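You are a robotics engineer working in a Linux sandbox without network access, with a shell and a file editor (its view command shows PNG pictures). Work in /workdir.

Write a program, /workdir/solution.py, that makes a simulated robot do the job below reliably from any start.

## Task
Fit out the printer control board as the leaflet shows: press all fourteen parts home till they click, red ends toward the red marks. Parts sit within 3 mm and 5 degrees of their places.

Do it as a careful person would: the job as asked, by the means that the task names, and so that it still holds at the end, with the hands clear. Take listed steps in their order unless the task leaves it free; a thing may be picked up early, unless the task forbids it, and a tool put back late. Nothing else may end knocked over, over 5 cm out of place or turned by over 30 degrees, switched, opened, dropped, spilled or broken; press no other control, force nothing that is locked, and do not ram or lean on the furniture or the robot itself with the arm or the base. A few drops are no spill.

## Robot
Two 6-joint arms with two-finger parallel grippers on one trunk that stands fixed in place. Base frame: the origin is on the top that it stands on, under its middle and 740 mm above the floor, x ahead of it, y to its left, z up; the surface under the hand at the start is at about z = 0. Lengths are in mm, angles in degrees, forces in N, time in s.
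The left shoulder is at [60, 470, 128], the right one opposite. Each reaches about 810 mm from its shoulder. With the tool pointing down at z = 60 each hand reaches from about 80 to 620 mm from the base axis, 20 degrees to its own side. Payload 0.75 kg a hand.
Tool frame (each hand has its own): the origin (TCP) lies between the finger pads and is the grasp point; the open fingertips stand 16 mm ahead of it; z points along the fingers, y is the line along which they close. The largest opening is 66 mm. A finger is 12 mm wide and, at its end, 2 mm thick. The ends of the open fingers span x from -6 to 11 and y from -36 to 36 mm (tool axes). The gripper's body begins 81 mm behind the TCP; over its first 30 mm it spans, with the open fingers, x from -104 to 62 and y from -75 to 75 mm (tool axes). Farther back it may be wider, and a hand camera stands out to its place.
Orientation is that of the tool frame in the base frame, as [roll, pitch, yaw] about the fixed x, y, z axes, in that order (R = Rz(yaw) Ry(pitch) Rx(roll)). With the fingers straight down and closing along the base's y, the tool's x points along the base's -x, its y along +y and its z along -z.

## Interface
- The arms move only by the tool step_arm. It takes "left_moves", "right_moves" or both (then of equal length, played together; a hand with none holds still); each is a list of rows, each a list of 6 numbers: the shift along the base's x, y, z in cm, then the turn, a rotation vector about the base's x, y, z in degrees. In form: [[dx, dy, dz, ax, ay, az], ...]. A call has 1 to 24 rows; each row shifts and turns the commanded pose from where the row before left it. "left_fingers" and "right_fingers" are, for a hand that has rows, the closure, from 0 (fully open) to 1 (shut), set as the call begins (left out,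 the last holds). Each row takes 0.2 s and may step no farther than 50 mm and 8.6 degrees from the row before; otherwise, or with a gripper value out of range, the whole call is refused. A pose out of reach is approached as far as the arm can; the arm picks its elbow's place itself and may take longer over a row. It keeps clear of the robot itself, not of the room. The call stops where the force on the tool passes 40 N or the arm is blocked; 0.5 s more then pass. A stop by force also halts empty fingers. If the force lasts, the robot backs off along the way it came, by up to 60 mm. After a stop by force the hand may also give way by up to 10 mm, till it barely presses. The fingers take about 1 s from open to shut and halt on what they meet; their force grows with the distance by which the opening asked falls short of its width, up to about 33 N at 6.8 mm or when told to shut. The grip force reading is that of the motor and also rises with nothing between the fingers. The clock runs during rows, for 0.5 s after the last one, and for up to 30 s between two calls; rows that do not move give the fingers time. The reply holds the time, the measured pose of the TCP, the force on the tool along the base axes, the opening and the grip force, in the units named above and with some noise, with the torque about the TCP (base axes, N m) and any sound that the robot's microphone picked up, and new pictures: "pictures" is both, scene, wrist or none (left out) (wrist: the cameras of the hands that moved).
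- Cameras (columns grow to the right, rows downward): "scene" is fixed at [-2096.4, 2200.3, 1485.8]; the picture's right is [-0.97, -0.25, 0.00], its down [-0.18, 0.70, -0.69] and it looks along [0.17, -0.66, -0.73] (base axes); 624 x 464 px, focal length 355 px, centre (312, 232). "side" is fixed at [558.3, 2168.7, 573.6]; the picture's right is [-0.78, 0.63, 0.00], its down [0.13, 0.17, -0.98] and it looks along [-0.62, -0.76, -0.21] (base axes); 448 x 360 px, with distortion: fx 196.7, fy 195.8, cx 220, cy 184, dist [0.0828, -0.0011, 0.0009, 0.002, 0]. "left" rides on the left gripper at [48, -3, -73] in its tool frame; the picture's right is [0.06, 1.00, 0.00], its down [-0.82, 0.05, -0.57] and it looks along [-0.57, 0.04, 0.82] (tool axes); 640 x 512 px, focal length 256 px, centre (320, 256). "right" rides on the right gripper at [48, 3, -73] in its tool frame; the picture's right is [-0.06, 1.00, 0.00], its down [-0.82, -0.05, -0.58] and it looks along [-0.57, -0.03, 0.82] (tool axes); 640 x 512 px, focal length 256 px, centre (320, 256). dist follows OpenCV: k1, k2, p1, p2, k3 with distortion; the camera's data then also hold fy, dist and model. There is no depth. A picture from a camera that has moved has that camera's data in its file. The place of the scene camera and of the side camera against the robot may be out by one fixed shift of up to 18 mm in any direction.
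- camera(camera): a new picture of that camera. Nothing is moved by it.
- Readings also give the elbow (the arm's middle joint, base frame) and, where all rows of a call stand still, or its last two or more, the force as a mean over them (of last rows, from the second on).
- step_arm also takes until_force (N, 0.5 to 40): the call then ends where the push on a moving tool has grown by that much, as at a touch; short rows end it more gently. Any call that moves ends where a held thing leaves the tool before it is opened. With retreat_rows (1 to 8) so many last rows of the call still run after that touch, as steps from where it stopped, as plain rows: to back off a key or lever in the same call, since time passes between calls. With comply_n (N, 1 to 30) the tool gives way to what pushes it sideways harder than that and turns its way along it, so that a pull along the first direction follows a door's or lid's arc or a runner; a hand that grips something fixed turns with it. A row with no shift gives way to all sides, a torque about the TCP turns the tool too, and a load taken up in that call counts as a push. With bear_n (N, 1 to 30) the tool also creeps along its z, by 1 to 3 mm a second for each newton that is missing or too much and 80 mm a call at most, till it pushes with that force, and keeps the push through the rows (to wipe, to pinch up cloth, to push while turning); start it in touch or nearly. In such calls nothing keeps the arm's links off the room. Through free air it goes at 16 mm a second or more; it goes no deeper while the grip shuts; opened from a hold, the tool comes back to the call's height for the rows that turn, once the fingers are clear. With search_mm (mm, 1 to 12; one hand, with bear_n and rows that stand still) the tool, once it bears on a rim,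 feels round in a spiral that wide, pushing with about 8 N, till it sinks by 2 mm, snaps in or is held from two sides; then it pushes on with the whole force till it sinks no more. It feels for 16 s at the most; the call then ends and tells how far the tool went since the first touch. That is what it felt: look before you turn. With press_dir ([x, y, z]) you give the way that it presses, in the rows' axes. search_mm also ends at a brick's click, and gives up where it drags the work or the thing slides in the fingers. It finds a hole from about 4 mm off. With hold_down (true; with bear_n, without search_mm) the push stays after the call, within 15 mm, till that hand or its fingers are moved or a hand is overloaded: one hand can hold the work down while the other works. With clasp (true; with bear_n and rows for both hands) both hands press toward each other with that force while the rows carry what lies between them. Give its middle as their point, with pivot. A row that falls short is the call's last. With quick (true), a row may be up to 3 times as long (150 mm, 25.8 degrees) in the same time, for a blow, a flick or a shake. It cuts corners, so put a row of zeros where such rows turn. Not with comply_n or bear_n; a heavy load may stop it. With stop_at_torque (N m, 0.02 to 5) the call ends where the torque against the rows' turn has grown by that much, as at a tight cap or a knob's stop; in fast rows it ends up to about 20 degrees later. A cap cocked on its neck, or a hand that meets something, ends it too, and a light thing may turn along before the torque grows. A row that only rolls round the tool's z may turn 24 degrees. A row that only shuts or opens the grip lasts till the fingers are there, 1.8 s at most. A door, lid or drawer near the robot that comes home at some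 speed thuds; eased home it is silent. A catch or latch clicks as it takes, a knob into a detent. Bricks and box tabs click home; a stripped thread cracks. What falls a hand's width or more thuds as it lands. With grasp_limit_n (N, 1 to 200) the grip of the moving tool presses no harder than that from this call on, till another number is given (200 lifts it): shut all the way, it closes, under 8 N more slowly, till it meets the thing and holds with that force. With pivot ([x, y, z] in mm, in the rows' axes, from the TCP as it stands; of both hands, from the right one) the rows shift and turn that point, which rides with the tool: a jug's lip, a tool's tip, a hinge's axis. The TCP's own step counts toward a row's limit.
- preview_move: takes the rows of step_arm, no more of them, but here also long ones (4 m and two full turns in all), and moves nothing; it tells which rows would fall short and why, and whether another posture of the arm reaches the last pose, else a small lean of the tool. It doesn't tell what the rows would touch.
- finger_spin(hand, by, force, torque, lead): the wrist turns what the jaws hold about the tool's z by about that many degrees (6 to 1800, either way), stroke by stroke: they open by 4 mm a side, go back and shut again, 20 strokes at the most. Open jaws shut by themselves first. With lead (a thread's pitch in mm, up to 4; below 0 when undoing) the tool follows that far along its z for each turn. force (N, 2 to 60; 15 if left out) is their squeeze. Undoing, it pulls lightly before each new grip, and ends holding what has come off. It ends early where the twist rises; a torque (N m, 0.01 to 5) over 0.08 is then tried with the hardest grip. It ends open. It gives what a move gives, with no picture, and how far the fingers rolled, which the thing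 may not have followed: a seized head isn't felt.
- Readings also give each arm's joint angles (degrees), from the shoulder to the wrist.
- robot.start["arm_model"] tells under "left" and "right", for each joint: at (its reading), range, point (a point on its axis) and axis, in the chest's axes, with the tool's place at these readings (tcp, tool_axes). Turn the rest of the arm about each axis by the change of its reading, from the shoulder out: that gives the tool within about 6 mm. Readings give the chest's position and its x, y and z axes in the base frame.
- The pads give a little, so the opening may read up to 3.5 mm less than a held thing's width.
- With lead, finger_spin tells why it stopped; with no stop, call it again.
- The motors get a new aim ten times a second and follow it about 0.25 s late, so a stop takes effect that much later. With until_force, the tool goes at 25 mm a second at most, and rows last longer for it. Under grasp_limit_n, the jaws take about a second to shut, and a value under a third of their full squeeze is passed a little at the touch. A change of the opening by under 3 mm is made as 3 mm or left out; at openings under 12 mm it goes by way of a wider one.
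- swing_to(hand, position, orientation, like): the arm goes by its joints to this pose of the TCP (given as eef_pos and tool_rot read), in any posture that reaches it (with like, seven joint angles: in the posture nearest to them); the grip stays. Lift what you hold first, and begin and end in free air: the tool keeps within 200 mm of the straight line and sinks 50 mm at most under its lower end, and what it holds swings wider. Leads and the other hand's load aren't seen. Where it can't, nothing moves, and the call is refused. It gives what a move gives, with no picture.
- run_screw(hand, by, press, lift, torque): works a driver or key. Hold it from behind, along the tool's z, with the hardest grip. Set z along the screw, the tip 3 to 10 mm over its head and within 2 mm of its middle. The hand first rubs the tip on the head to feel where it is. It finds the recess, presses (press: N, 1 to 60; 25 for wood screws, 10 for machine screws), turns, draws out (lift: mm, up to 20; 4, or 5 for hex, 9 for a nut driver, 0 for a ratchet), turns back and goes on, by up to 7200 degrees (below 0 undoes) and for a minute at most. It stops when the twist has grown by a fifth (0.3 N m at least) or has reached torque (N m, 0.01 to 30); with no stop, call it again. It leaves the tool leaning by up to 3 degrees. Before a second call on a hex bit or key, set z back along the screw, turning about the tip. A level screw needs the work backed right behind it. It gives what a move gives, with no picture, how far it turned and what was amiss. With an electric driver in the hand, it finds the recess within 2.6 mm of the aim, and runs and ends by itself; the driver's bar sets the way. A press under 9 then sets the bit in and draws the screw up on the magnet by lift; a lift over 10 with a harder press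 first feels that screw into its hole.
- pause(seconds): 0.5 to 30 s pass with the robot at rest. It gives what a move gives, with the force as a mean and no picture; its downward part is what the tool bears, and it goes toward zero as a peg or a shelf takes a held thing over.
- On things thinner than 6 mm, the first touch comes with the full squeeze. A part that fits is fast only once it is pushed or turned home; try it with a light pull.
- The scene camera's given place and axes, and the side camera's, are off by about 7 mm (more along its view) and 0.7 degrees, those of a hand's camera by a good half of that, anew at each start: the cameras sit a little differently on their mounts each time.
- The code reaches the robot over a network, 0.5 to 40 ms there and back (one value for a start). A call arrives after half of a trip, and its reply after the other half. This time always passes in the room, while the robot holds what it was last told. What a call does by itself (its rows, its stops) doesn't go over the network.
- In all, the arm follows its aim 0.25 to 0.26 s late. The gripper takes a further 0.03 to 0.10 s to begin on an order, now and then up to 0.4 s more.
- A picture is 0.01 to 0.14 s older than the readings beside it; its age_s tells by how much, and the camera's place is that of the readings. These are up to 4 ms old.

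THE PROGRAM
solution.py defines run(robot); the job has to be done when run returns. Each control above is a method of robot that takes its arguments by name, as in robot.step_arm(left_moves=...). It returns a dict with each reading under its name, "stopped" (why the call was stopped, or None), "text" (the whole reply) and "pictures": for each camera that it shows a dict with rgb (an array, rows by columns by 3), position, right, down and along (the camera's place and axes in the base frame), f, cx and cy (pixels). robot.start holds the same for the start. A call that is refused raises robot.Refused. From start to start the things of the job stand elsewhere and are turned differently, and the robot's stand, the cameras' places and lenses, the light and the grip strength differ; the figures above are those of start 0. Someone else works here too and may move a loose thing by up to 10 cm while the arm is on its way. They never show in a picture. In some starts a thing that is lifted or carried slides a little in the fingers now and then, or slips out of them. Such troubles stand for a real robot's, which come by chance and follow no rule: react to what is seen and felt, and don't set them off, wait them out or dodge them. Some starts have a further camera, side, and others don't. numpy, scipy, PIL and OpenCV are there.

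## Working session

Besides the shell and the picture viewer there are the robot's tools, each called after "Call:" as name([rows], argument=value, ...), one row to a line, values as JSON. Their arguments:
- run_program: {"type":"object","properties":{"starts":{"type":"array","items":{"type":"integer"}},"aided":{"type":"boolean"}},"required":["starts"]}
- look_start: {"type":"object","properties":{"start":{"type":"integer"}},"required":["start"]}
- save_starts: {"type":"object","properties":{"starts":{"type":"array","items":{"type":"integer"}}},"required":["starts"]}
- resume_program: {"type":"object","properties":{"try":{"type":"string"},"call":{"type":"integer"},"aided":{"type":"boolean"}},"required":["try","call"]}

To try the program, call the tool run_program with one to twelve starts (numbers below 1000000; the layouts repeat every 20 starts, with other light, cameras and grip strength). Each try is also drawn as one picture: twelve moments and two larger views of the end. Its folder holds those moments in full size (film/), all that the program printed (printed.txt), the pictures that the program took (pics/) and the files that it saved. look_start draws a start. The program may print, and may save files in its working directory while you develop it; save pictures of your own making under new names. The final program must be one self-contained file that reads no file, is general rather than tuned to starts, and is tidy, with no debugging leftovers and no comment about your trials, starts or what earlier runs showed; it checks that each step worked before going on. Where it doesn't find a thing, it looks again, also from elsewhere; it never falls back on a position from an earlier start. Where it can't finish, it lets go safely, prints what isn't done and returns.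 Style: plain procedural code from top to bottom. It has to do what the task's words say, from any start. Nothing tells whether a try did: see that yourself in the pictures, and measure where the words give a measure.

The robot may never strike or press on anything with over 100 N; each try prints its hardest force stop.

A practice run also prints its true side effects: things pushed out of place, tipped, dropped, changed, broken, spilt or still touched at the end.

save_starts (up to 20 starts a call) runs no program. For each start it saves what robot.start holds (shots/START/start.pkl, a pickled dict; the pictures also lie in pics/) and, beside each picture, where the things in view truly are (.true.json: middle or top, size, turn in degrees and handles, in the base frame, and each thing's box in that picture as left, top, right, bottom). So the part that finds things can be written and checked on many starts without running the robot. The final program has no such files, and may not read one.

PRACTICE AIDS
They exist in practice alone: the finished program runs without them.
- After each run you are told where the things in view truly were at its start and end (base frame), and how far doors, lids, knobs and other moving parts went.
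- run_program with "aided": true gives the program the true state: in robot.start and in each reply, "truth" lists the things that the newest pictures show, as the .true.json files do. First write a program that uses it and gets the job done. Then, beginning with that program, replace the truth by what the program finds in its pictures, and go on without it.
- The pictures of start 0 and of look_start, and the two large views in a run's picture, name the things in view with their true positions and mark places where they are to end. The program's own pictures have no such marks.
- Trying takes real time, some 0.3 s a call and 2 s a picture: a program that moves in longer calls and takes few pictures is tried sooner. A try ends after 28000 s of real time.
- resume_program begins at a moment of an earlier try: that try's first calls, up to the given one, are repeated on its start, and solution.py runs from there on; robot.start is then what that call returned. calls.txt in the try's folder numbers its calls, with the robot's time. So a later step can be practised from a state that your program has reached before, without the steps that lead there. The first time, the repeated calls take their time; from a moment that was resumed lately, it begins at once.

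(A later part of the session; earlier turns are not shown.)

Call:
run_program(starts=[56,57,58,59,60,61,62,63,64,67], aided=true)

```text
start 56: the program ran to its end; ended at 1130 s after 392 calls; force stops 0; side effects: none; picture: runs/020_start56/film.png
truly, at the start (base frame, mm): stepper driver middle [504.0, 180.0, 12.0], turned -40.0 degrees; stepper driver middle [319.0, 78.0, 14.0], turned -78.0 degrees; stepper driver middle [251.0, 24.0, 14.0], turned 96.0 degrees; plug-in relay middle [424.0, 181.0, 17.0], turned 159.0 degrees; yellow fuse middle [281.0, -180.0, 5.0], turned -5.0 degrees; plug-in relay middle [390.0, 94.0, 17.0], turned 156.0 degrees; display module middle [442.0, -161.0, 10.0], turned 18.0 degrees; menu knob middle [286.0, 136.0, 10.0], turned 127.0 degrees; scrap tray middle [350.0, 283.0, 13.0], turned -90.0 degrees; leaflet middle [611.0, -130.0, 133.0], turned -90.0 degrees; new gear middle [215.0, 352.0, 9.0], turned -90.0 degrees; worn gear middle [405.0, 438.0, 9.0], turned -90.0 degrees
truly, at the end (base frame, mm): stepper driver middle [379.0, -92.0, 34.0], turned -90.0 degrees; stepper driver middle [379.0, -53.0, 34.0], turned -90.0 degrees; stepper driver middle [379.0, -16.0, 34.0], turned -90.0 degrees; terminal block middle [385.0, -137.0, 33.0], turned -90.0 degrees; terminal block middle [309.0, -137.0, 33.0], turned -90.0 degrees; terminal block middle [347.0, -137.0, 33.0], turned -90.0 degrees; processor module middle [343.0, -78.0, 28.0], turned -90.0 degrees; display module middle [303.0, -60.0, 29.0], turned -90.0 degrees; menu knob middle [303.0, -105.0, 37.0], turned 113.0 degrees; scrap tray middle [350.0, 283.0, 13.0], turned -90.0 degrees; leaflet middle [619.0, 468.0, 133.0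], turned -90.0 degrees
All fourteen parts clicked home.
|0 stage |2 noclick |8 stage noclick back slid3 |9 stage
cpu 156 pics 118 seated 14

start 57: the program ran to its end; ended at 1196 s after 421 calls; force stops 1, the hardest at 45 N; side effects: none; picture: runs/020_start57/film.png
truly, at the start (base frame, mm): stepper driver middle [241.0, 70.0, 14.0], turned 120.0 degrees; stepper driver middle [312.0, 161.0, 14.0], turned -97.0 degrees; stepper driver middle [473.0, 72.0, 14.0], turned -113.0 degrees; stepper driver middle [453.0, -109.0, 14.0], turned -72.0 degrees; yellow fuse middle [449.0, -61.0, 5.0], turned -148.0 degrees; terminal block middle [389.0, -139.0, 9.0], turned 42.0 degrees; terminal block middle [230.0, -119.0, 14.0], turned -141.0 degrees; terminal block middle [322.0, -253.0, 12.0], turned -114.0 degrees; menu knob middle [248.0, 144.0, 10.0], turned -132.0 degrees; scrap tray middle [350.0, 333.0, 13.0], turned -90.0 degrees; leaflet middle [608.0, -3.0, 133.0], turned -91.0 degrees; new gear middle [215.0, 403.0, 9.0], turned -90.0 degrees; worn gear middle [405.0, 488.0, 9.0], turned -90.0 degrees
truly, at the end (base frame, mm): stepper driver middle [379.0, -3.0, 34.0], turned -90.0 degrees; stepper driver middle [379.0, 35.0, 34.0], turned -90.0 degrees; stepper driver middle [379.0, -41.0, 34.0], turned -90.0 degrees; plug-in relay middle [335.0, 40.0, 37.0], turned 90.0 degrees; terminal block middle [385.0, -86.0, 33.0], turned 90.0 degrees; terminal block middle [347.0, -86.0, 33.0], turned 90.0 degrees; terminal block middle [309.0, -86.0, 33.0], turned -90.0 degrees; processor module middle [343.0, -28.0, 28.0], turned -90.0 degrees; display module middle [303.0, -11.0, 30.0], turned -90.0 degrees; menu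 knob middle [303.0, -54.0, 37.0], turned -128.0 degrees; scrap tray middle [350.0, 333.0, 13.0], turned -90.0 degrees; leaflet middle [618.0, 518.0, 133.0], turned -90.0 degrees
All fourteen parts clicked home.
|0 noclick |7 stage |8 stage noclick back turned |9 stage |11 stage noclick again
cpu 160 pics 127 seated 14

start 58: the program ran to its end; ended at 1059 s after 357 calls; force stops 1, the hardest at 42 N; side effects: none; picture: runs/020_start58/film.png
truly, at the start (base frame, mm): stepper driver middle [298.0, 220.0, 14.0], turned 107.0 degrees; stepper driver middle [381.0, 201.0, 14.0], turned 66.0 degrees; stepper driver middle [383.0, 35.0, 14.0], turned -6.0 degrees; yellow fuse middle [422.0, -51.0, 5.0], turned -159.0 degrees; plug-in relay middle [403.0, 108.0, 17.0], turned -32.0 degrees; leaflet middle [569.0, -2.0, 133.0], turned -90.0 degrees; scrap tray middle [300.0, 333.0, 13.0], turned -90.0 degrees; worn gear middle [355.0, 487.0, 9.0], turned -90.0 degrees
truly, at the end (base frame, mm): stepper driver middle [329.0, -3.0, 34.0], turned -90.0 degrees; stepper driver middle [329.0, 35.0, 34.0], turned -90.0 degrees; stepper driver middle [329.0, -41.0, 34.0], turned -90.0 degrees; terminal block middle [335.0, -87.0, 33.0], turned -90.0 degrees; terminal block middle [259.0, -87.0, 33.0], turned -90.0 degrees; terminal block middle [297.0, -87.0, 33.0], turned -90.0 degrees; processor module middle [293.0, -28.0, 28.0], turned -90.0 degrees; display module middle [253.0, -10.0, 30.0], turned -90.0 degrees; menu knob middle [253.0, -55.0, 37.0], turned 101.0 degrees; scrap tray middle [300.0, 333.0, 13.0], turned -90.0 degrees; leaflet middle [569.0, 518.0, 133.0], turned -90.0 degrees
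All fourteen parts clicked home.
|9 stage |12 noclick again
cpu 155 pics 105 seated 14

start 59: the program ran to its end; ended at 1361 s after 492 calls; force stops 3, the hardest at 49 N; side effects: none; picture: runs/020_start59/film.png
truly, at the start (base frame, mm): stepper driver middle [269.0, -2.0, 14.0], turned 61.0 degrees; stepper driver middle [428.0, -25.0, 14.0], turned -89.0 degrees; stepper driver middle [370.0, 76.0, 14.0], turned -66.0 degrees; red fuse middle [480.0, -232.0, 5.0], turned 120.0 degrees; plug-in relay middle [446.0, -188.0, 17.0], turned 124.0 degrees; plug-in relay middle [363.0, -11.0, 10.0], turned 20.0 degrees; terminal block middle [455.0, -278.0, 14.0], turned 124.0 degrees; terminal block middle [378.0, 13.0, 14.0], turned 95.0 degrees; processor module middle [541.0, 103.0, 7.0], turned 112.0 degrees; display module middle [318.0, 67.0, 10.0], turned -96.0 degrees; menu knob middle [263.0, -404.0, 8.0], turned -61.0 degrees; scrap tray middle [350.0, 183.0, 13.0], turned -90.0 degrees; leaflet middle [615.0, -182.0, 133.0], turned -88.0 degrees; worn gear middle [405.0, 338.0, 9.0], turned -90.0 degrees; leaflet middle [619.0, 368.0, 133.0], turned -90.0 degrees
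truly, at the end (base frame, mm): stepper driver middle [379.0, -191.0, 34.0], turned -90.0 degrees; stepper driver middle [379.0, -154.0, 34.0], turned -90.0 degrees; stepper driver middle [379.0, -115.0, 34.0], turned -90.0 degrees; stepper driver middle [379.0, -77.0, 34.0], turned -90.0 degrees; red fuse middle [341.0, -72.0, 31.0], turned -90.0 degrees; plug-in relay middle [335.0, -111.0, 37.0], turned 90.0 degrees; yellow fuse middle [307.0, -73.0, 31.0], turned 90.0 degrees; plug-in relay middle [303.0, -111.0, 37.0], turned 89.0 degrees; terminal block middle [385.0, -237.0, 33.0], turned 90.0 degrees; terminal block middle [309.0, -237.0, 33.0], turned -90.0 degrees; terminal block middle [347.0, -237.0, 33.0], turned 89.0 degrees; processor module middle [343.0, -178.0, 28.0], turned -90.0 degrees; display module middle [303.0, -160.0, 29.0], turned -90.0 degrees; menu knob middle [303.0, -205.0, 37.0], turned -50.0 degrees; scrap tray middle [350.0, 183.0, 13.0], turned -90.0 degrees; leaflet middle [619.0, 368.0, 133.0], turned -90.0 degrees
All fourteen parts clicked home.
|0 noclick again noclick noclick again noclick again noclick noclick again noclick slid2 noclick again noclick again noclick back slid2 |1 stage |7 stage |8 stage |9 stage noclick back
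cpu 197 pics 142 seated 14

start 60: the program ran to its end; ended at 1185 s after 394 calls; force stops 0; side effects: none; picture: runs/020_start60/film.png
truly, at the start (base frame, mm): stepper driver middle [238.0, 130.0, 14.0], turned -127.0 degrees; stepper driver middle [431.0, 158.0, 14.0], turned -162.0 degrees; stepper driver middle [467.0, -51.0, 14.0], turned -103.0 degrees; stepper driver middle [242.0, 255.0, 14.0], turned 36.0 degrees; red fuse middle [323.0, -194.0, 4.0], turned -13.0 degrees; plug-in relay middle [410.0, 279.0, 17.0], turned -4.0 degrees; plug-in relay middle [443.0, 115.0, 10.0], turned -60.0 degrees; terminal block middle [238.0, -166.0, 11.0], turned -90.0 degrees; terminal block middle [428.0, -181.0, 14.0], turned -18.0 degrees; processor module middle [260.0, -212.0, 8.0], turned -70.0 degrees; scrap tray middle [350.0, 383.0, 13.0], turned -90.0 degrees; leaflet middle [602.0, 40.0, 133.0], turned -90.0 degrees; worn gear middle [405.0, 538.0, 9.0], turned -90.0 degrees
truly, at the end (base frame, mm): stepper driver middle [379.0, 47.0, 34.0], turned -90.0 degrees; stepper driver middle [379.0, 123.0, 34.0], turned -90.0 degrees; stepper driver middle [379.0, 9.0, 34.0], turned -90.0 degrees; red fuse middle [341.0, 127.0, 31.0], turned -91.0 degrees; plug-in relay middle [303.0, 90.0, 37.0], turned 90.0 degrees; yellow fuse middle [307.0, 128.0, 31.0], turned 91.0 degrees; plug-in relay middle [335.0, 90.0, 37.0], turned -91.0 degrees; terminal block middle [347.0, -36.0, 33.0], turned 90.0 degrees; terminal block middle [385.0, -36.0, 33.0], turned -90.0 degrees; terminal block middle [309.0, -36.0, 33.0], turned -90.0 degrees; processor module middle [343.0, 22.0, 29.0], turned -90.0 degrees; display module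 middle [303.0, 39.0, 29.0], turned -90.0 degrees; menu knob middle [303.0, -4.0, 37.0], turned 42.0 degrees; scrap tray middle [350.0, 383.0, 13.0], turned -90.0 degrees; cooling fan middle [380.0, 688.0, 7.0], turned -90.0 degrees
All fourteen parts clicked home.
|6 stage unfit |8 stage noclick back slid6 |9 stage
cpu 168 pics 119 seated 14

start 61: the program ran to its end; ended at 1103 s after 376 calls; force stops 0; side effects: none; picture: runs/020_start61/film.png
truly, at the start (base frame, mm): stepper driver middle [486.0, 97.0, 12.0], turned 148.0 degrees; stepper driver middle [451.0, -3.0, 14.0], turned -177.0 degrees; plug-in relay middle [383.0, 254.0, 17.0], turned 38.0 degrees; yellow fuse middle [483.0, -96.0, 5.0], turned 157.0 degrees; plug-in relay middle [293.0, 221.0, 17.0], turned -44.0 degrees; terminal block middle [505.0, 46.0, 9.0], turned -163.0 degrees; terminal block middle [472.0, -55.0, 14.0], turned 60.0 degrees; terminal block middle [282.0, -204.0, 12.0], turned 80.0 degrees; processor module middle [162.0, -59.0, 7.0], turned 112.0 degrees; display module middle [243.0, 58.0, 10.0], turned 13.0 degrees; leaflet middle [616.0, 66.0, 133.0], turned -89.0 degrees; scrap tray middle [350.0, 383.0, 13.0], turned -90.0 degrees
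truly, at the end (base frame, mm): terminal block middle [385.0, -36.0, 33.0], turned -90.0 degrees; terminal block middle [309.0, -36.0, 33.0], turned 90.0 degrees; display module middle [303.0, 39.0, 30.0], turned -90.0 degrees; menu knob middle [303.0, -4.0, 37.0], turned -38.0 degrees; scrap tray middle [350.0, 383.0, 13.0], turned -90.0 degrees
All fourteen parts clicked home.
|8 stage noclick back slid5 |9 stage |11 stage |12 unfit back unfit
cpu 153 pics 123 seated 14

start 62: the program ran to its end; ended at 1139 s after 401 calls; force stops 0; side effects: none; picture: runs/020_start62/film.png
truly, at the start (base frame, mm): stepper driver middle [406.0, 214.0, 14.0], turned 176.0 degrees; stepper driver middle [448.0, 201.0, 14.0], turned 53.0 degrees; stepper driver middle [360.0, 195.0, 14.0], turned 15.0 degrees; stepper driver middle [247.0, 192.0, 14.0], turned -36.0 degrees; red fuse middle [207.0, -39.0, 5.0], turned 118.0 degrees; plug-in relay middle [313.0, 212.0, 17.0], turned 33.0 degrees; yellow fuse middle [398.0, -236.0, 3.0], turned -3.0 degrees; terminal block middle [215.0, 35.0, 14.0], turned 18.0 degrees; terminal block middle [200.0, -216.0, 12.0], turned 64.0 degrees; terminal block middle [442.0, 162.0, 14.0], turned -125.0 degrees; display module middle [250.0, -231.0, 8.0], turned -96.0 degrees; leaflet middle [620.0, 73.0, 133.0], turned -89.0 degrees; scrap tray middle [350.0, 383.0, 13.0], turned -90.0 degrees
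truly, at the end (base frame, mm): stepper driver middle [379.0, 46.0, 34.0], turned -90.0 degrees; stepper driver middle [379.0, 8.0, 34.0], turned -90.0 degrees; stepper driver middle [379.0, 122.0, 34.0], turned -90.0 degrees; stepper driver middle [379.0, 84.0, 34.0], turned -90.0 degrees; plug-in relay middle [335.0, 90.0, 37.0], turned 90.0 degrees; plug-in relay middle [303.0, 90.0, 37.0], turned 90.0 degrees; terminal block middle [347.0, -37.0, 33.0], turned -90.0 degrees; terminal block middle [385.0, -37.0, 33.0], turned 90.0 degrees; terminal block middle [309.0, -36.0, 33.0], turned 90.0 degrees; processor module middle [343.0, 21.0, 28.0], turned -90.0 degrees; display module middle [303.0, 40.0, 29.0], turned -90.0 degrees; scrap tray middle [350.0, 383.0, 13.0], turned -90.0 degrees; cooling fan middle [380.0, 688.0, 7.0], turned -90.0 degrees
All fourteen parts clicked home.
|8 stage |9 stage |11 gone noclick noclick again |13 stage noclick noclick again
cpu 162 pics 119 seated 14

start 63: the program ran to its end; ended at 1048 s after 371 calls; force stops 0; side effects: none; picture: runs/020_start63/film.png
truly, at the start (base frame, mm): stepper driver middle [254.0, 295.0, 14.0], turned -138.0 degrees; stepper driver middle [243.0, 187.0, 14.0], turned -61.0 degrees; stepper driver middle [292.0, 237.0, 14.0], turned -138.0 degrees; stepper driver middle [171.0, 54.0, 12.0], turned -38.0 degrees; red fuse middle [477.0, 59.0, 5.0], turned 131.0 degrees; plug-in relay middle [188.0, 119.0, 17.0], turned 89.0 degrees; yellow fuse middle [350.0, -258.0, 3.0], turned 116.0 degrees; plug-in relay middle [169.0, 235.0, 15.0], turned 13.0 degrees; terminal block middle [174.0, -120.0, 12.0], turned 135.0 degrees; terminal block middle [452.0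, -32.0, 14.0], turned 103.0 degrees; terminal block middle [492.0, -194.0, 12.0], turned -155.0 degrees; processor module middle [473.0, 231.0, 9.0], turned -70.0 degrees; display module middle [232.0, 43.0, 10.0], turned -148.0 degrees; menu knob middle [481.0, 136.0, 10.0], turned 130.0 degrees; scrap tray middle [350.0, 383.0, 13.0], turned -90.0 degrees; leaflet middle [619.0, 48.0, 133.0], turned -90.0 degrees
truly, at the end (base frame, mm): stepper driver middle [379.0, 123.0, 34.0], turned -90.0 degrees; stepper driver middle [379.0, 47.0, 34.0], turned -90.0 degrees; stepper driver middle [379.0, 9.0, 34.0], turned -90.0 degrees; stepper driver middle [379.0, 85.0, 34.0], turned -90.0 degrees; red fuse middle [341.0, 127.0, 31.0], turned -91.0 degrees; plug-in relay middle [303.0, 90.0, 37.0], turned 90.0 degrees; yellow fuse middle [307.0, 127.0, 31.0], turned 90.0 degrees; plug-in relay middle [335.0, 90.0, 37.0], turned 90.0 degrees; terminal block middle [309.0, -36.0, 33.0], turned 90.0 degrees; terminal block middle [347.0, -36.0, 33.0], turned 90.0 degrees; terminal block middle [385.0, -36.0, 33.0], turned 90.0 degrees; processor module middle [343.0, 22.0, 28.0], turned -90.0 degrees; display module middle [303.0, 39.0, 29.0], turned -90.0 degrees; menu knob middle [303.0, -4.0, 37.0], turned 134.0 degrees; new gear middle [215.0, 453.0, 9.0], turned -90.0 degrees; scrap tray middle [350.0, 383.0, 13.0], turned -90.0 degrees
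All fourteen parts clicked home.
|0 noclick noclick slid2 noclick noclick back |8 stage |9 stage
cpu 151 pics 117 seated 14

start 64: the program ran to its end; ended at 1073 s after 388 calls; force stops 0; side effects: none; picture: runs/020_start64/film.png
truly, at the start (base frame, mm): stepper driver middle [245.0, 374.0, 14.0], turned -114.0 degrees; stepper driver middle [396.0, 249.0, 14.0], turned 38.0 degrees; stepper driver middle [468.0, -34.0, 14.0], turned -154.0 degrees; plug-in relay middle [318.0, 281.0, 17.0], turned 170.0 degrees; yellow fuse middle [412.0, -112.0, 8.0], turned -139.0 degrees; plug-in relay middle [407.0, 189.0, 17.0], turned 113.0 degrees; terminal block middle [293.0, -227.0, 12.0], turned -141.0 degrees; display module middle [458.0, 127.0, 10.0], turned -33.0 degrees; scrap tray middle [350.0, 383.0, 13.0], turned -90.0 degrees; leaflet middle [619.0, 48.0, 133.0], turned -90.0 degrees; worn gear middle [405.0, 538.0, 9.0], turned -90.0 degrees
truly, at the end (base frame, mm): stepper driver middle [379.0, 85.0, 34.0], turned -90.0 degrees; stepper driver middle [379.0, 9.0, 34.0], turned -90.0 degrees; stepper driver middle [379.0, 47.0, 34.0], turned -90.0 degrees; terminal block middle [347.0, -36.0, 33.0], turned -90.0 degrees; terminal block middle [385.0, -36.0, 33.0], turned 90.0 degrees; terminal block middle [309.0, -36.0, 33.0], turned 90.0 degrees; processor module middle [343.0, 22.0, 28.0], turned -90.0 degrees; display module middle [303.0, 39.0, 29.0], turned -90.0 degrees; menu knob middle [303.0, -4.0, 37.0], turned 175.0 degrees; scrap tray middle [350.0, 383.0, 13.0], turned -90.0 degrees; cooling fan middle [380.0, 688.0, 7.0], turned -90.0 degrees
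All fourteen parts clicked home.
|7 slid2 |8 stage noclick back slid5 |9 stage
cpu 144 pics 114 seated 14

start 67: the program ran to its end; ended at 1311 s after 464 calls; force stops 0; side effects: none; picture: runs/020_start67/film.png
truly, at the start (base frame, mm): stepper driver middle [330.0, 320.0, 14.0], turned -46.0 degrees; stepper driver middle [255.0, 205.0, 14.0], turned -168.0 degrees; stepper driver middle [181.0, 95.0, 13.0], turned -59.0 degrees; stepper driver middle [472.0, 262.0, 14.0], turned 5.0 degrees; red fuse middle [266.0, -150.0, 4.0], turned -108.0 degrees; plug-in relay middle [437.0, 191.0, 17.0], turned 36.0 degrees; yellow fuse middle [356.0, -146.0, 4.0], turned 53.0 degrees; plug-in relay middle [343.0, 224.0, 17.0], turned 79.0 degrees; terminal block middle [468.0, 99.0, 14.0], turned -142.0 degrees; terminal block middle [403.0, 249.0, 14.0], turned 111.0 degrees; processor module middle [163.0, 200.0, 7.0], turned 56.0 degrees; display module middle [468.0, 25.0, 10.0], turned -65.0 degrees; leaflet middle [616.0, 112.0, 133.0], turned -90.0 degrees; scrap tray middle [350.0, 433.0, 13.0], turned -90.0 degrees; new gear middle [215.0, 503.0, 9.0], turned -90.0 degrees
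truly, at the end (base frame, mm): red fuse middle [341.0, 177.0, 31.0], turned -91.0 degrees; plug-in relay middle [335.0, 140.0, 37.0], turned 90.0 degrees; plug-in relay middle [302.0, 140.0, 37.0], turned 90.0 degrees; terminal block middle [385.0, 14.0, 33.0], turned -89.0 degrees; terminal block middle [309.0, 14.0, 33.0], turned 90.0 degrees; terminal block middle [347.0, 14.0, 33.0], turned 90.0 degrees; processor module middle [343.0, 72.0, 28.0], turned -90.0 degrees; display module middle [303.0, 89.0, 29.0], turned -90.0 degrees; menu knob middle [303.0, 46.0, 37.0], turned -77.0 degrees; scrap tray middle [350.0, 433.0, 13.0], turned -90.0 degrees; cooling fan middle [380.0, 738.0, 7.0], turned -90.0 degrees
All fourteen parts clicked home.
|0 noclick noclick again noclick again noclick slid2 noclick turned back turned |4 noclick noclick noclick again |7 noclick turned back turned noclick |8 stage noclick back slid2 |9 nopick
cpu 164 pics 134 seated 14
```

```bash
cd /workdir; cat > dev/fails <<'E'
#!/bin/bash
for d in /workdir/runs/$1_start*; do awk -v d=$(basename $d) '/====/{k=$3" "$4;f=0} /pick (left|right)/{for(i=1;i<=NF;i++) if($i=="tilt") t=$(i+1); h=$3; w=$5} / press False/{f=1} / press |BACK|SLID/{ if(f) print d,k,h,w,t,$0}' $d/trace.txt; done | sed 's/  */ /g; s/^..._start//' | cut -c1-150
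E
chmod +x dev/fails; dev/fails 020
```

```text
56 2 driver left 10.1 8 [113/45] press False 0 [ 0. -0.4 5.9 0.1 0.1 -0.1] [ 1. 0.6 5.7 1.1 0.7 -0.1] 9.0 [-1.6 2.9 -0.6]
56 2 driver left 10.1 8 [120/46] press True 0 [ 1.1 -0. 3.7 -0.2 -0.1 -0. ] [ 0.8 0.2 0.6 0.8 0.6 -0.4] 8.7 [-2.6 2.6 -0.6]
56 8 yellow right 19 50 [252/81] press False 0 [-0.2 0.1 6.3 -0.2 0. 0. ] [ 0.4 -11.7 -0.5 -2.7 -1.2 -0.1] 17.7 [-0.1 0.3 1.4]
56 8 yellow right 19 50 [252/81] BACK
56 8 yellow right 19 50 [254/82] held fit 0.85 match 0.37 [ 2.2 2.2 -0. ] SLID tip [ 0. 4.9 14.2] gap 17.7
56 8 yellow right 19 50 [273/87] press True 2 [-0.6 -0.2 7.1 -0.5 0.2 -0.2] [-0. -0.7 0.4 -2.3 -0.2 -1.4] 17.7 [-1.9 -0.6 2. ]
57 0 display left 46 0 [59/30] press False 0 [ 0.1 0.6 4.8 0. -0.1 0. ] [ 0. 0.7 3. 0.6 -1.2 0.1] 44.8 [ 1.9 -6. 1.9]
57 0 display left 46 0 [67/32] press True 0 [-1.2 0.1 5.1 0.3 0.6 -0.2] [-0.2 0.1 -0.5 1. -0.3 -0.5] 44.8 [ 1.8 -5.9 3. ]
57 8 yellow left 19 47 [254/84] press False 0 [ 0.4 0.2 6.2 -0.5 -0.3 -0. ] [-0.7 -5.2 2. -2.4 1.3 0.4] 17.9 [1. 2.5 0.8]
57 8 yellow left 19 47 [254/84] BACK
57 8 yellow left 19 47 [281/90] press True 2 [-0.6 -0.4 5.8 -0.1 -0.1 -0.2] [-0.7 -1.7 -0.5 -1.5 0.4 -0. ] 17.8 [-0.4 3.5 1.2]
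57 11 terminal right 17 50 [377/115] press False 0 [ 0.2 0.1 6.1 -0.3 0. -0.1] [ 1.1 -2. 4.9 -2.1 -1.3 -0.5] 15.8 [0.1 3.2 2. ]
57 11 terminal right 17 50 [384/116] press True 0 [ 0.3 -0.2 2.9 0.1 0.1 -0.2] [ 0.6 -1.6 0.5 -2.9 -2.6 -0.6] 15.9 [ 1.4 3.2 -0.3]
58 12 terminal right 17 50 [330/98] press False 0 [ 0. -0. 5.7 0. 0. 0.1] [ 0.7 -1.3 4.9 -1.3 -1. -0.2] 15.9 [-0.1 -0.9 -0.6]
58 12 terminal right 17 50 [335/99] press True 0 [ 0.4 -0. 0.6 0.5 0. -0.1] [ 0.1 -0.8 -0.8 -1.2 -1.3 -0.6] 15.9 [ 0.4 -2.9 -0.8]
59 0 display right 46 24 [66/31] press False 0 [-0.6 0.1 4.9 -0. 0.2 0. ] [-0.3 0.4 1.8 0.8 1.2 -0.7] 44.9 [-0.1 1.6 2. ]
59 0 display right 46 24 [72/32] press False 0 [-0.2 0.2 2. 0.1 0.3 -0.6] [-4.3 0.7 -0.7 2.1 3.1 -0.5] 43.3 [-1. 1. 2.2]
59 0 display right 46 24 [77/33] press False 0 [-0.5 -0.3 3.1 0.1 -0. 0. ] [-0.5 0. -0.7 1. 0.5 -0.1] 42.9 [-1.2 1.5 4.8]
59 0 display right 46 24 [85/34] press False 0 [ 1. -0.5 0.6 -0.2 -0.6 -0.1] [ 0.8 0.4 -0.7 0.8 -0. 0.1] 42.9 [-1.6 -3.2 -2.6]
59 0 display right 46 24 [91/34] press False 0 [ 0.9 -0.5 -0.5 -0.3 -0.3 -0.1] [ 0.7 -0.2 -0.9 0.8 0.3 -0.1] 42.9 [-0.8 -2.8 -1.3]
59 0 display right 46 24 [98/35] press False 2 [-0.4 0. 2.6 -0.2 0.1 -0.1] [-0.3 0.2 -1.2 1. 0.4 0.6] 42.5 [0.3 2.8 1.8]
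59 0 display right 46 24 [105/36] press False 0 [-2.1 0.3 3. 0.1 0.6 -0.1] [-6.6 1.1 1.2 2.1 3.5 -0.1] 42.9 [-0.7 1.1 2.5]
59 0 display right 46 24 [106/37] held fit 0.59 match 0.81 turn -2 0.81 [-1.2 1.6 0. ] SLID tip [0.3 0.9 3.1] gap 42.9
59 0 display right 46 24 [114/37] press False 3 [-0.2 -0.1 2.6 0.1 -0.3 0.2] [ 1.6 0.4 -1.8 2.6 -2. -1. ] 42.9 [ 0.1 -4.1 -2.6]
59 0 display right 46 24 [120/38] press False 0 [ 0.6 0.8 0.6 -0.1 -0.3 -0.2] [ 0.1 1.7 -0.7 1.7 1.6 0. ] 43.7 [-0.4 -3.1 0.8]
59 0 display right 46 24 [126/38] press False 0 [ 0. 0. 1.4 -0.2 0. -0.4] [-5.1 0.8 0.5 1.9 3.4 -0.2] 43.3 [-0.4 1.2 2.9]
59 0 display right 46 24 [126/38] BACK
59 0 display right 46 24 [128/39] held fit 0.59 match 0.77 [-1.2 1.6 0. ] SLID tip [0.2 1.3 5.1] gap 43.3
59 0 display right 46 24 [151/44] press True 0 [ 0.3 -0. 4.3 0.3 -0.5 0.1] [-0.3 0.4 -1.6 1.2 0.1 -0.1] 44.9 [-1.2 -2.2 0.8]
59 9 red right 19 53 [392/115] press False 0 [-0.2 0.3 6.7 0.2 0.4 0. ] [-0.2 0.8 5.9 0.1 2. 0.6] 17.9 [-6.4 -6.3 0. ]
59 9 red right 19 53 [392/115] BACK
59 9 red right 19 53 [416/121] press True 2 [ 0.2 -0.4 6.9 -0.3 -0. 0.1] [-1.3 0.2 0.2 -0.6 1.6 0.4] 17.9 [-5.3 -6.1 -0.1]
60 8 yellow left 19 47 [242/82] press False 0 [-0.5 -0. 6.9 -0.4 0.2 -0.1] [-0.8 -4.7 2.6 -2.1 1.3 0.3] 17.8 [-0.9 1.7 0.3]
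60 8 yellow left 19 47 [242/82] BACK
60 8 yellow left 19 47 [244/83] held fit 0.73 match 0.51 turn 2 0.52 [ 3.2 5. -0. ] SLID tip [-0. 7.2 14.8] gap 17.8
60 8 yellow left 19 47 [262/88] press True 2 [ 0.3 0.2 6.8 -0.6 -0.4 -0.2] [ 0.1 -1.7 0. -2. 0.1 0.6] 17.8 [-1.1 1.2 2.1]
61 8 yellow left 19 50 [216/75] press False 0 [-0.9 -0. 8.4 -0.2 0. -0.1] [-1.2 -6.6 4.1 -2. 1.2 0.7] 17.9 [-0.3 2.3 1.7]
61 8 yellow left 19 50 [216/75] BACK
61 8 yellow left 19 50 [218/76] held fit 0.79 match 0.53 [ 3.6 2.9 -0. ] SLID tip [ 0.4 5.9 13.2] gap 17.6
61 8 yellow left 19 50 [237/81] press True 2 [-0.2 -0.1 8. -0.5 0.2 -0.2] [ 0.4 1.9 0.3 -3. 0.6 2.4] 17.9 [-1.6 2.6 1.8]
62 11 terminal right 17 1 [310/98] press False 0 [ 0.3 0. 7. -0.1 -0.5 -0.1] [ 1.7 -1.3 6.5 -2.1 -2.8 0.8] 15.8 [-7.1 -9.5 -2.4]
62 11 terminal right 17 1 [320/99] press False 2 [-0.1 0.4 5.1 0.1 -0.2 -0. ] [ 0.7 -0.1 -0. -1. -0.9 2.2] 15.8 [6.5 5.7 5.9]
62 11 terminal right 17 1 [327/100] press True 0 [-0.1 -0.7 1. -0.4 0.2 -0.5] [ 0.5 -1.3 -0.4 -1.3 -1.1 -0.1] 15.8 [-6.3 -8.2 -4.6]
62 13 terminal left 17 47 [383/116] press False 0 [-0.4 -0.1 6.4 0.1 -0.3 0.3] [-0.7 -1.2 6.1 -1.8 0.8 0.3] 15.8 [ 0.5 -1.8 1. ]
62 13 terminal left 17 47 [389/117] press False 2 [-0.2 0.4 5.2 -0.1 0.1 -0. ] [-0.2 -0.3 0.3 -1.1 -0.2 -1.1] 15.8 [-0.7 3.7 2. ]
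62 13 terminal left 17 47 [397/118] press True 0 [ 1. -0.3 1.7 -0.5 -0. -0.2] [-0.4 -0.9 0.1 -2.6 1.6 -0. ] 15.8 [ 0.5 -3.8 1.6]
63 0 display left 46 1 [56/31] press False 0 [ 0.4 0.2 5.6 0.2 -0.2 -0. ] [ 0.3 0.3 2.2 0.7 -1. -0. ] 44.7 [ 2.4 -6.4 3.7]
63 0 display left 46 1 [67/33] press False 0 [-0.2 0.4 5.1 0.1 -0.2 0.3] [-0.8 0.5 0.3 0.2 -0.6 0.5] 42.6 [-4.9 9.4 -3.5]
63 0 display left 46 1 [68/34] held fit 0.69 match 0.51 turn -4 0.52 [-1.6 -0.8 0. ] SLID tip [ 0. -2.4 1.7] gap 42.6
63 0 display left 46 1 [74/35] press False 2 [-0.5 -0.2 5.8 0.1 -0.3 0.2] [-3.9 -2.7 -2.3 0.5 -1.9 -1. ] 42.6 [-4.8 7.9 -2. ]
63 0 display left 46 1 [78/36] press False 3 [ 0.2 -0. 5.2 0. -0. 0.2] [ 1.5 2.1 -0.9 0.3 -1.3 -0.1] 42.0 [ 2.6 -5.4 4.2]
63 0 display left 46 1 [78/36] BACK
63 0 display left 46 0 [98/41] press True 0 [-0.2 0.2 4.6 0.2 -0.1 -0. ] [ 0.7 0.3 -1.1 0.6 -0.9 -0.1] 44.9 [ 3.5 -6.2 4.6]
64 8 yellow left 19 50 [244/77] press False 0 [-0.3 -0.1 7.2 -0.4 -0.2 -0.3] [-1. -5. 2.4 -2.6 1.2 -0.1] 17.9 [-0.7 1.9 -0.8]
64 8 yellow left 19 50 [244/77] BACK
64 8 yellow left 19 50 [246/78] held fit 0.67 match 0.52 turn -2 0.54 [ 5.4 -0.6 -0. ] SLID tip [-0. 4.6 8.9] gap 17.9
64 8 yellow left 19 50 [266/83] press True 2 [-0.1 -0.2 6.7 -0.7 -0.1 -0. ] [ 0.2 -1.4 0.7 -2.6 0. 0.7] 17.9 [-1.5 3.3 2.9]
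67 0 display right 46 32 [66/31] press False 0 [-0. 0.4 6.2 0.3 0.3 0.2] [-0.7 0.5 2.9 1.1 1.3 -0.5] 44.9 [-0.1 -2.5 -1.7]
67 0 display right 46 32 [79/33] press False 0 [-0.1 1.7 4.5 0.5 0. 0.4] [-0.1 1.4 2.3 1.3 1.1 0.1] 44.9 [0.5 1.7 0.4]
67 0 display right 46 32 [85/34] press False 0 [0. 0. 2.1 0.8 0.7 0.6] [-0. 0.2 0.6 2.6 2.4 0.3] 44.9 [0.2 2.7 1. ]
67 0 display right 46 32 [92/34] press False 0 [ 0.5 0.3 0.5 -0.2 0.1 0.1] [0.4 0.9 0.1 1.7 0.7 0.5] 44.2 [ 1.8 1.8 -0.9]
67 0 display right 46 32 [93/35] held fit 0.77 match 0.68 [-1.8 0.2 -0. ] SLID tip [-0.1 -2.3 2.2] gap 44.2
67 0 display right 46 32 [101/35] press False 2 [ 0.9 -0.2 6.3 0.4 -0.2 0.2] [ 5.3 -0.8 -0.7 1.6 -0.6 0.2] 44.6 [ 1.7 11.4 1.8]
67 0 display right 46 32 [102/36] BACK
67 0 display left 46 24 [123/42] press True 0 [ 0.1 -0.1 5.3 0.1 -0.1 0.2] [ 0.1 0.3 -1.1 1.2 -0.7 0.1] 44.9 [-0.1 1. -0.2]
67 4 driver left 10.1 0 [190/62] press False 0 [ 0.2 -0.1 5.6 0.1 0.2 0.2] [ 0.3 0.2 5.2 0.6 0.6 -0.2] 8.9 [ 2.5 -2.3 0.6]
67 4 driver left 10.1 0 [195/63] press False 0 [-0. 0.3 5.5 0.3 0.3 -0. ] [-0.2 0.7 4.9 1.1 1. 0.2] 8.9 [ 0.7 0.4 -0.3]
67 4 driver left 10.1 0 [200/64] press False 2 [ 0. 0.3 2.3 -0.1 -0.2 0.1] [ 0.5 0.1 1.3 -0. -0.1 0.5] 8.9 [-4.1 4. -1.4]
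67 4 driver left 10.1 0 [208/65] press True 0 [ 2.6 -0.4 2.3 -0.5 -0.6 0.1] [ 0.9 0.3 -0.1 1.6 1.3 0.2] 8.9 [-1. 1.9 0.4]
67 7 relay left 22 8 [269/81] press False 0 [ 0.6 -0.2 7.8 -0. 0.1 -0.2] [-0.4 -1.2 7.5 -0.4 0.5 -0.2] 20.8 [-3.6 6.8 -1.7]
67 7 relay left 22 8 [270/82] BACK
67 7 relay left 22 8 [288/88] press False 0 [ 0.4 0. 7.1 -0. -0.3 -0.1] [-0.3 0.9 6.8 -0.3 0.5 -0.1] 20.8 [-1.9 2.6 -2.2]
67 7 relay left 22 8 [296/89] press True 2 [-0.4 0.3 6.6 0. -0.1 -0. ] [-0.4 0.2 -0.3 -0.6 0.8 -0.2] 20.8 [-1.7 4. -1.7]
67 8 yellow left 19 47 [332/99] press False 0 [-0.3 -1.7 7. -0.4 -0.2 -0.5] [-0.6 -5. 2.8 -1.8 1.2 0. ] 17.8 [ 0. -2.6 -0.5]
67 8 yellow left 19 47 [332/99] BACK
67 8 yellow left 19 47 [334/100] held fit 0.86 match 0.56 turn -15 0.62 [-0.4 2.1 -0. ] SLID tip [-0.3 2.4 14.3] gap 17.8
67 8 yellow left 19 47 [354/105] press True 2 [-0.6 0.4 7. -0.9 0.3 -0.2] [-1. -1.5 0.5 -3.4 1.1 0.6] 17.8 [-1.8 0. 2.2]
```

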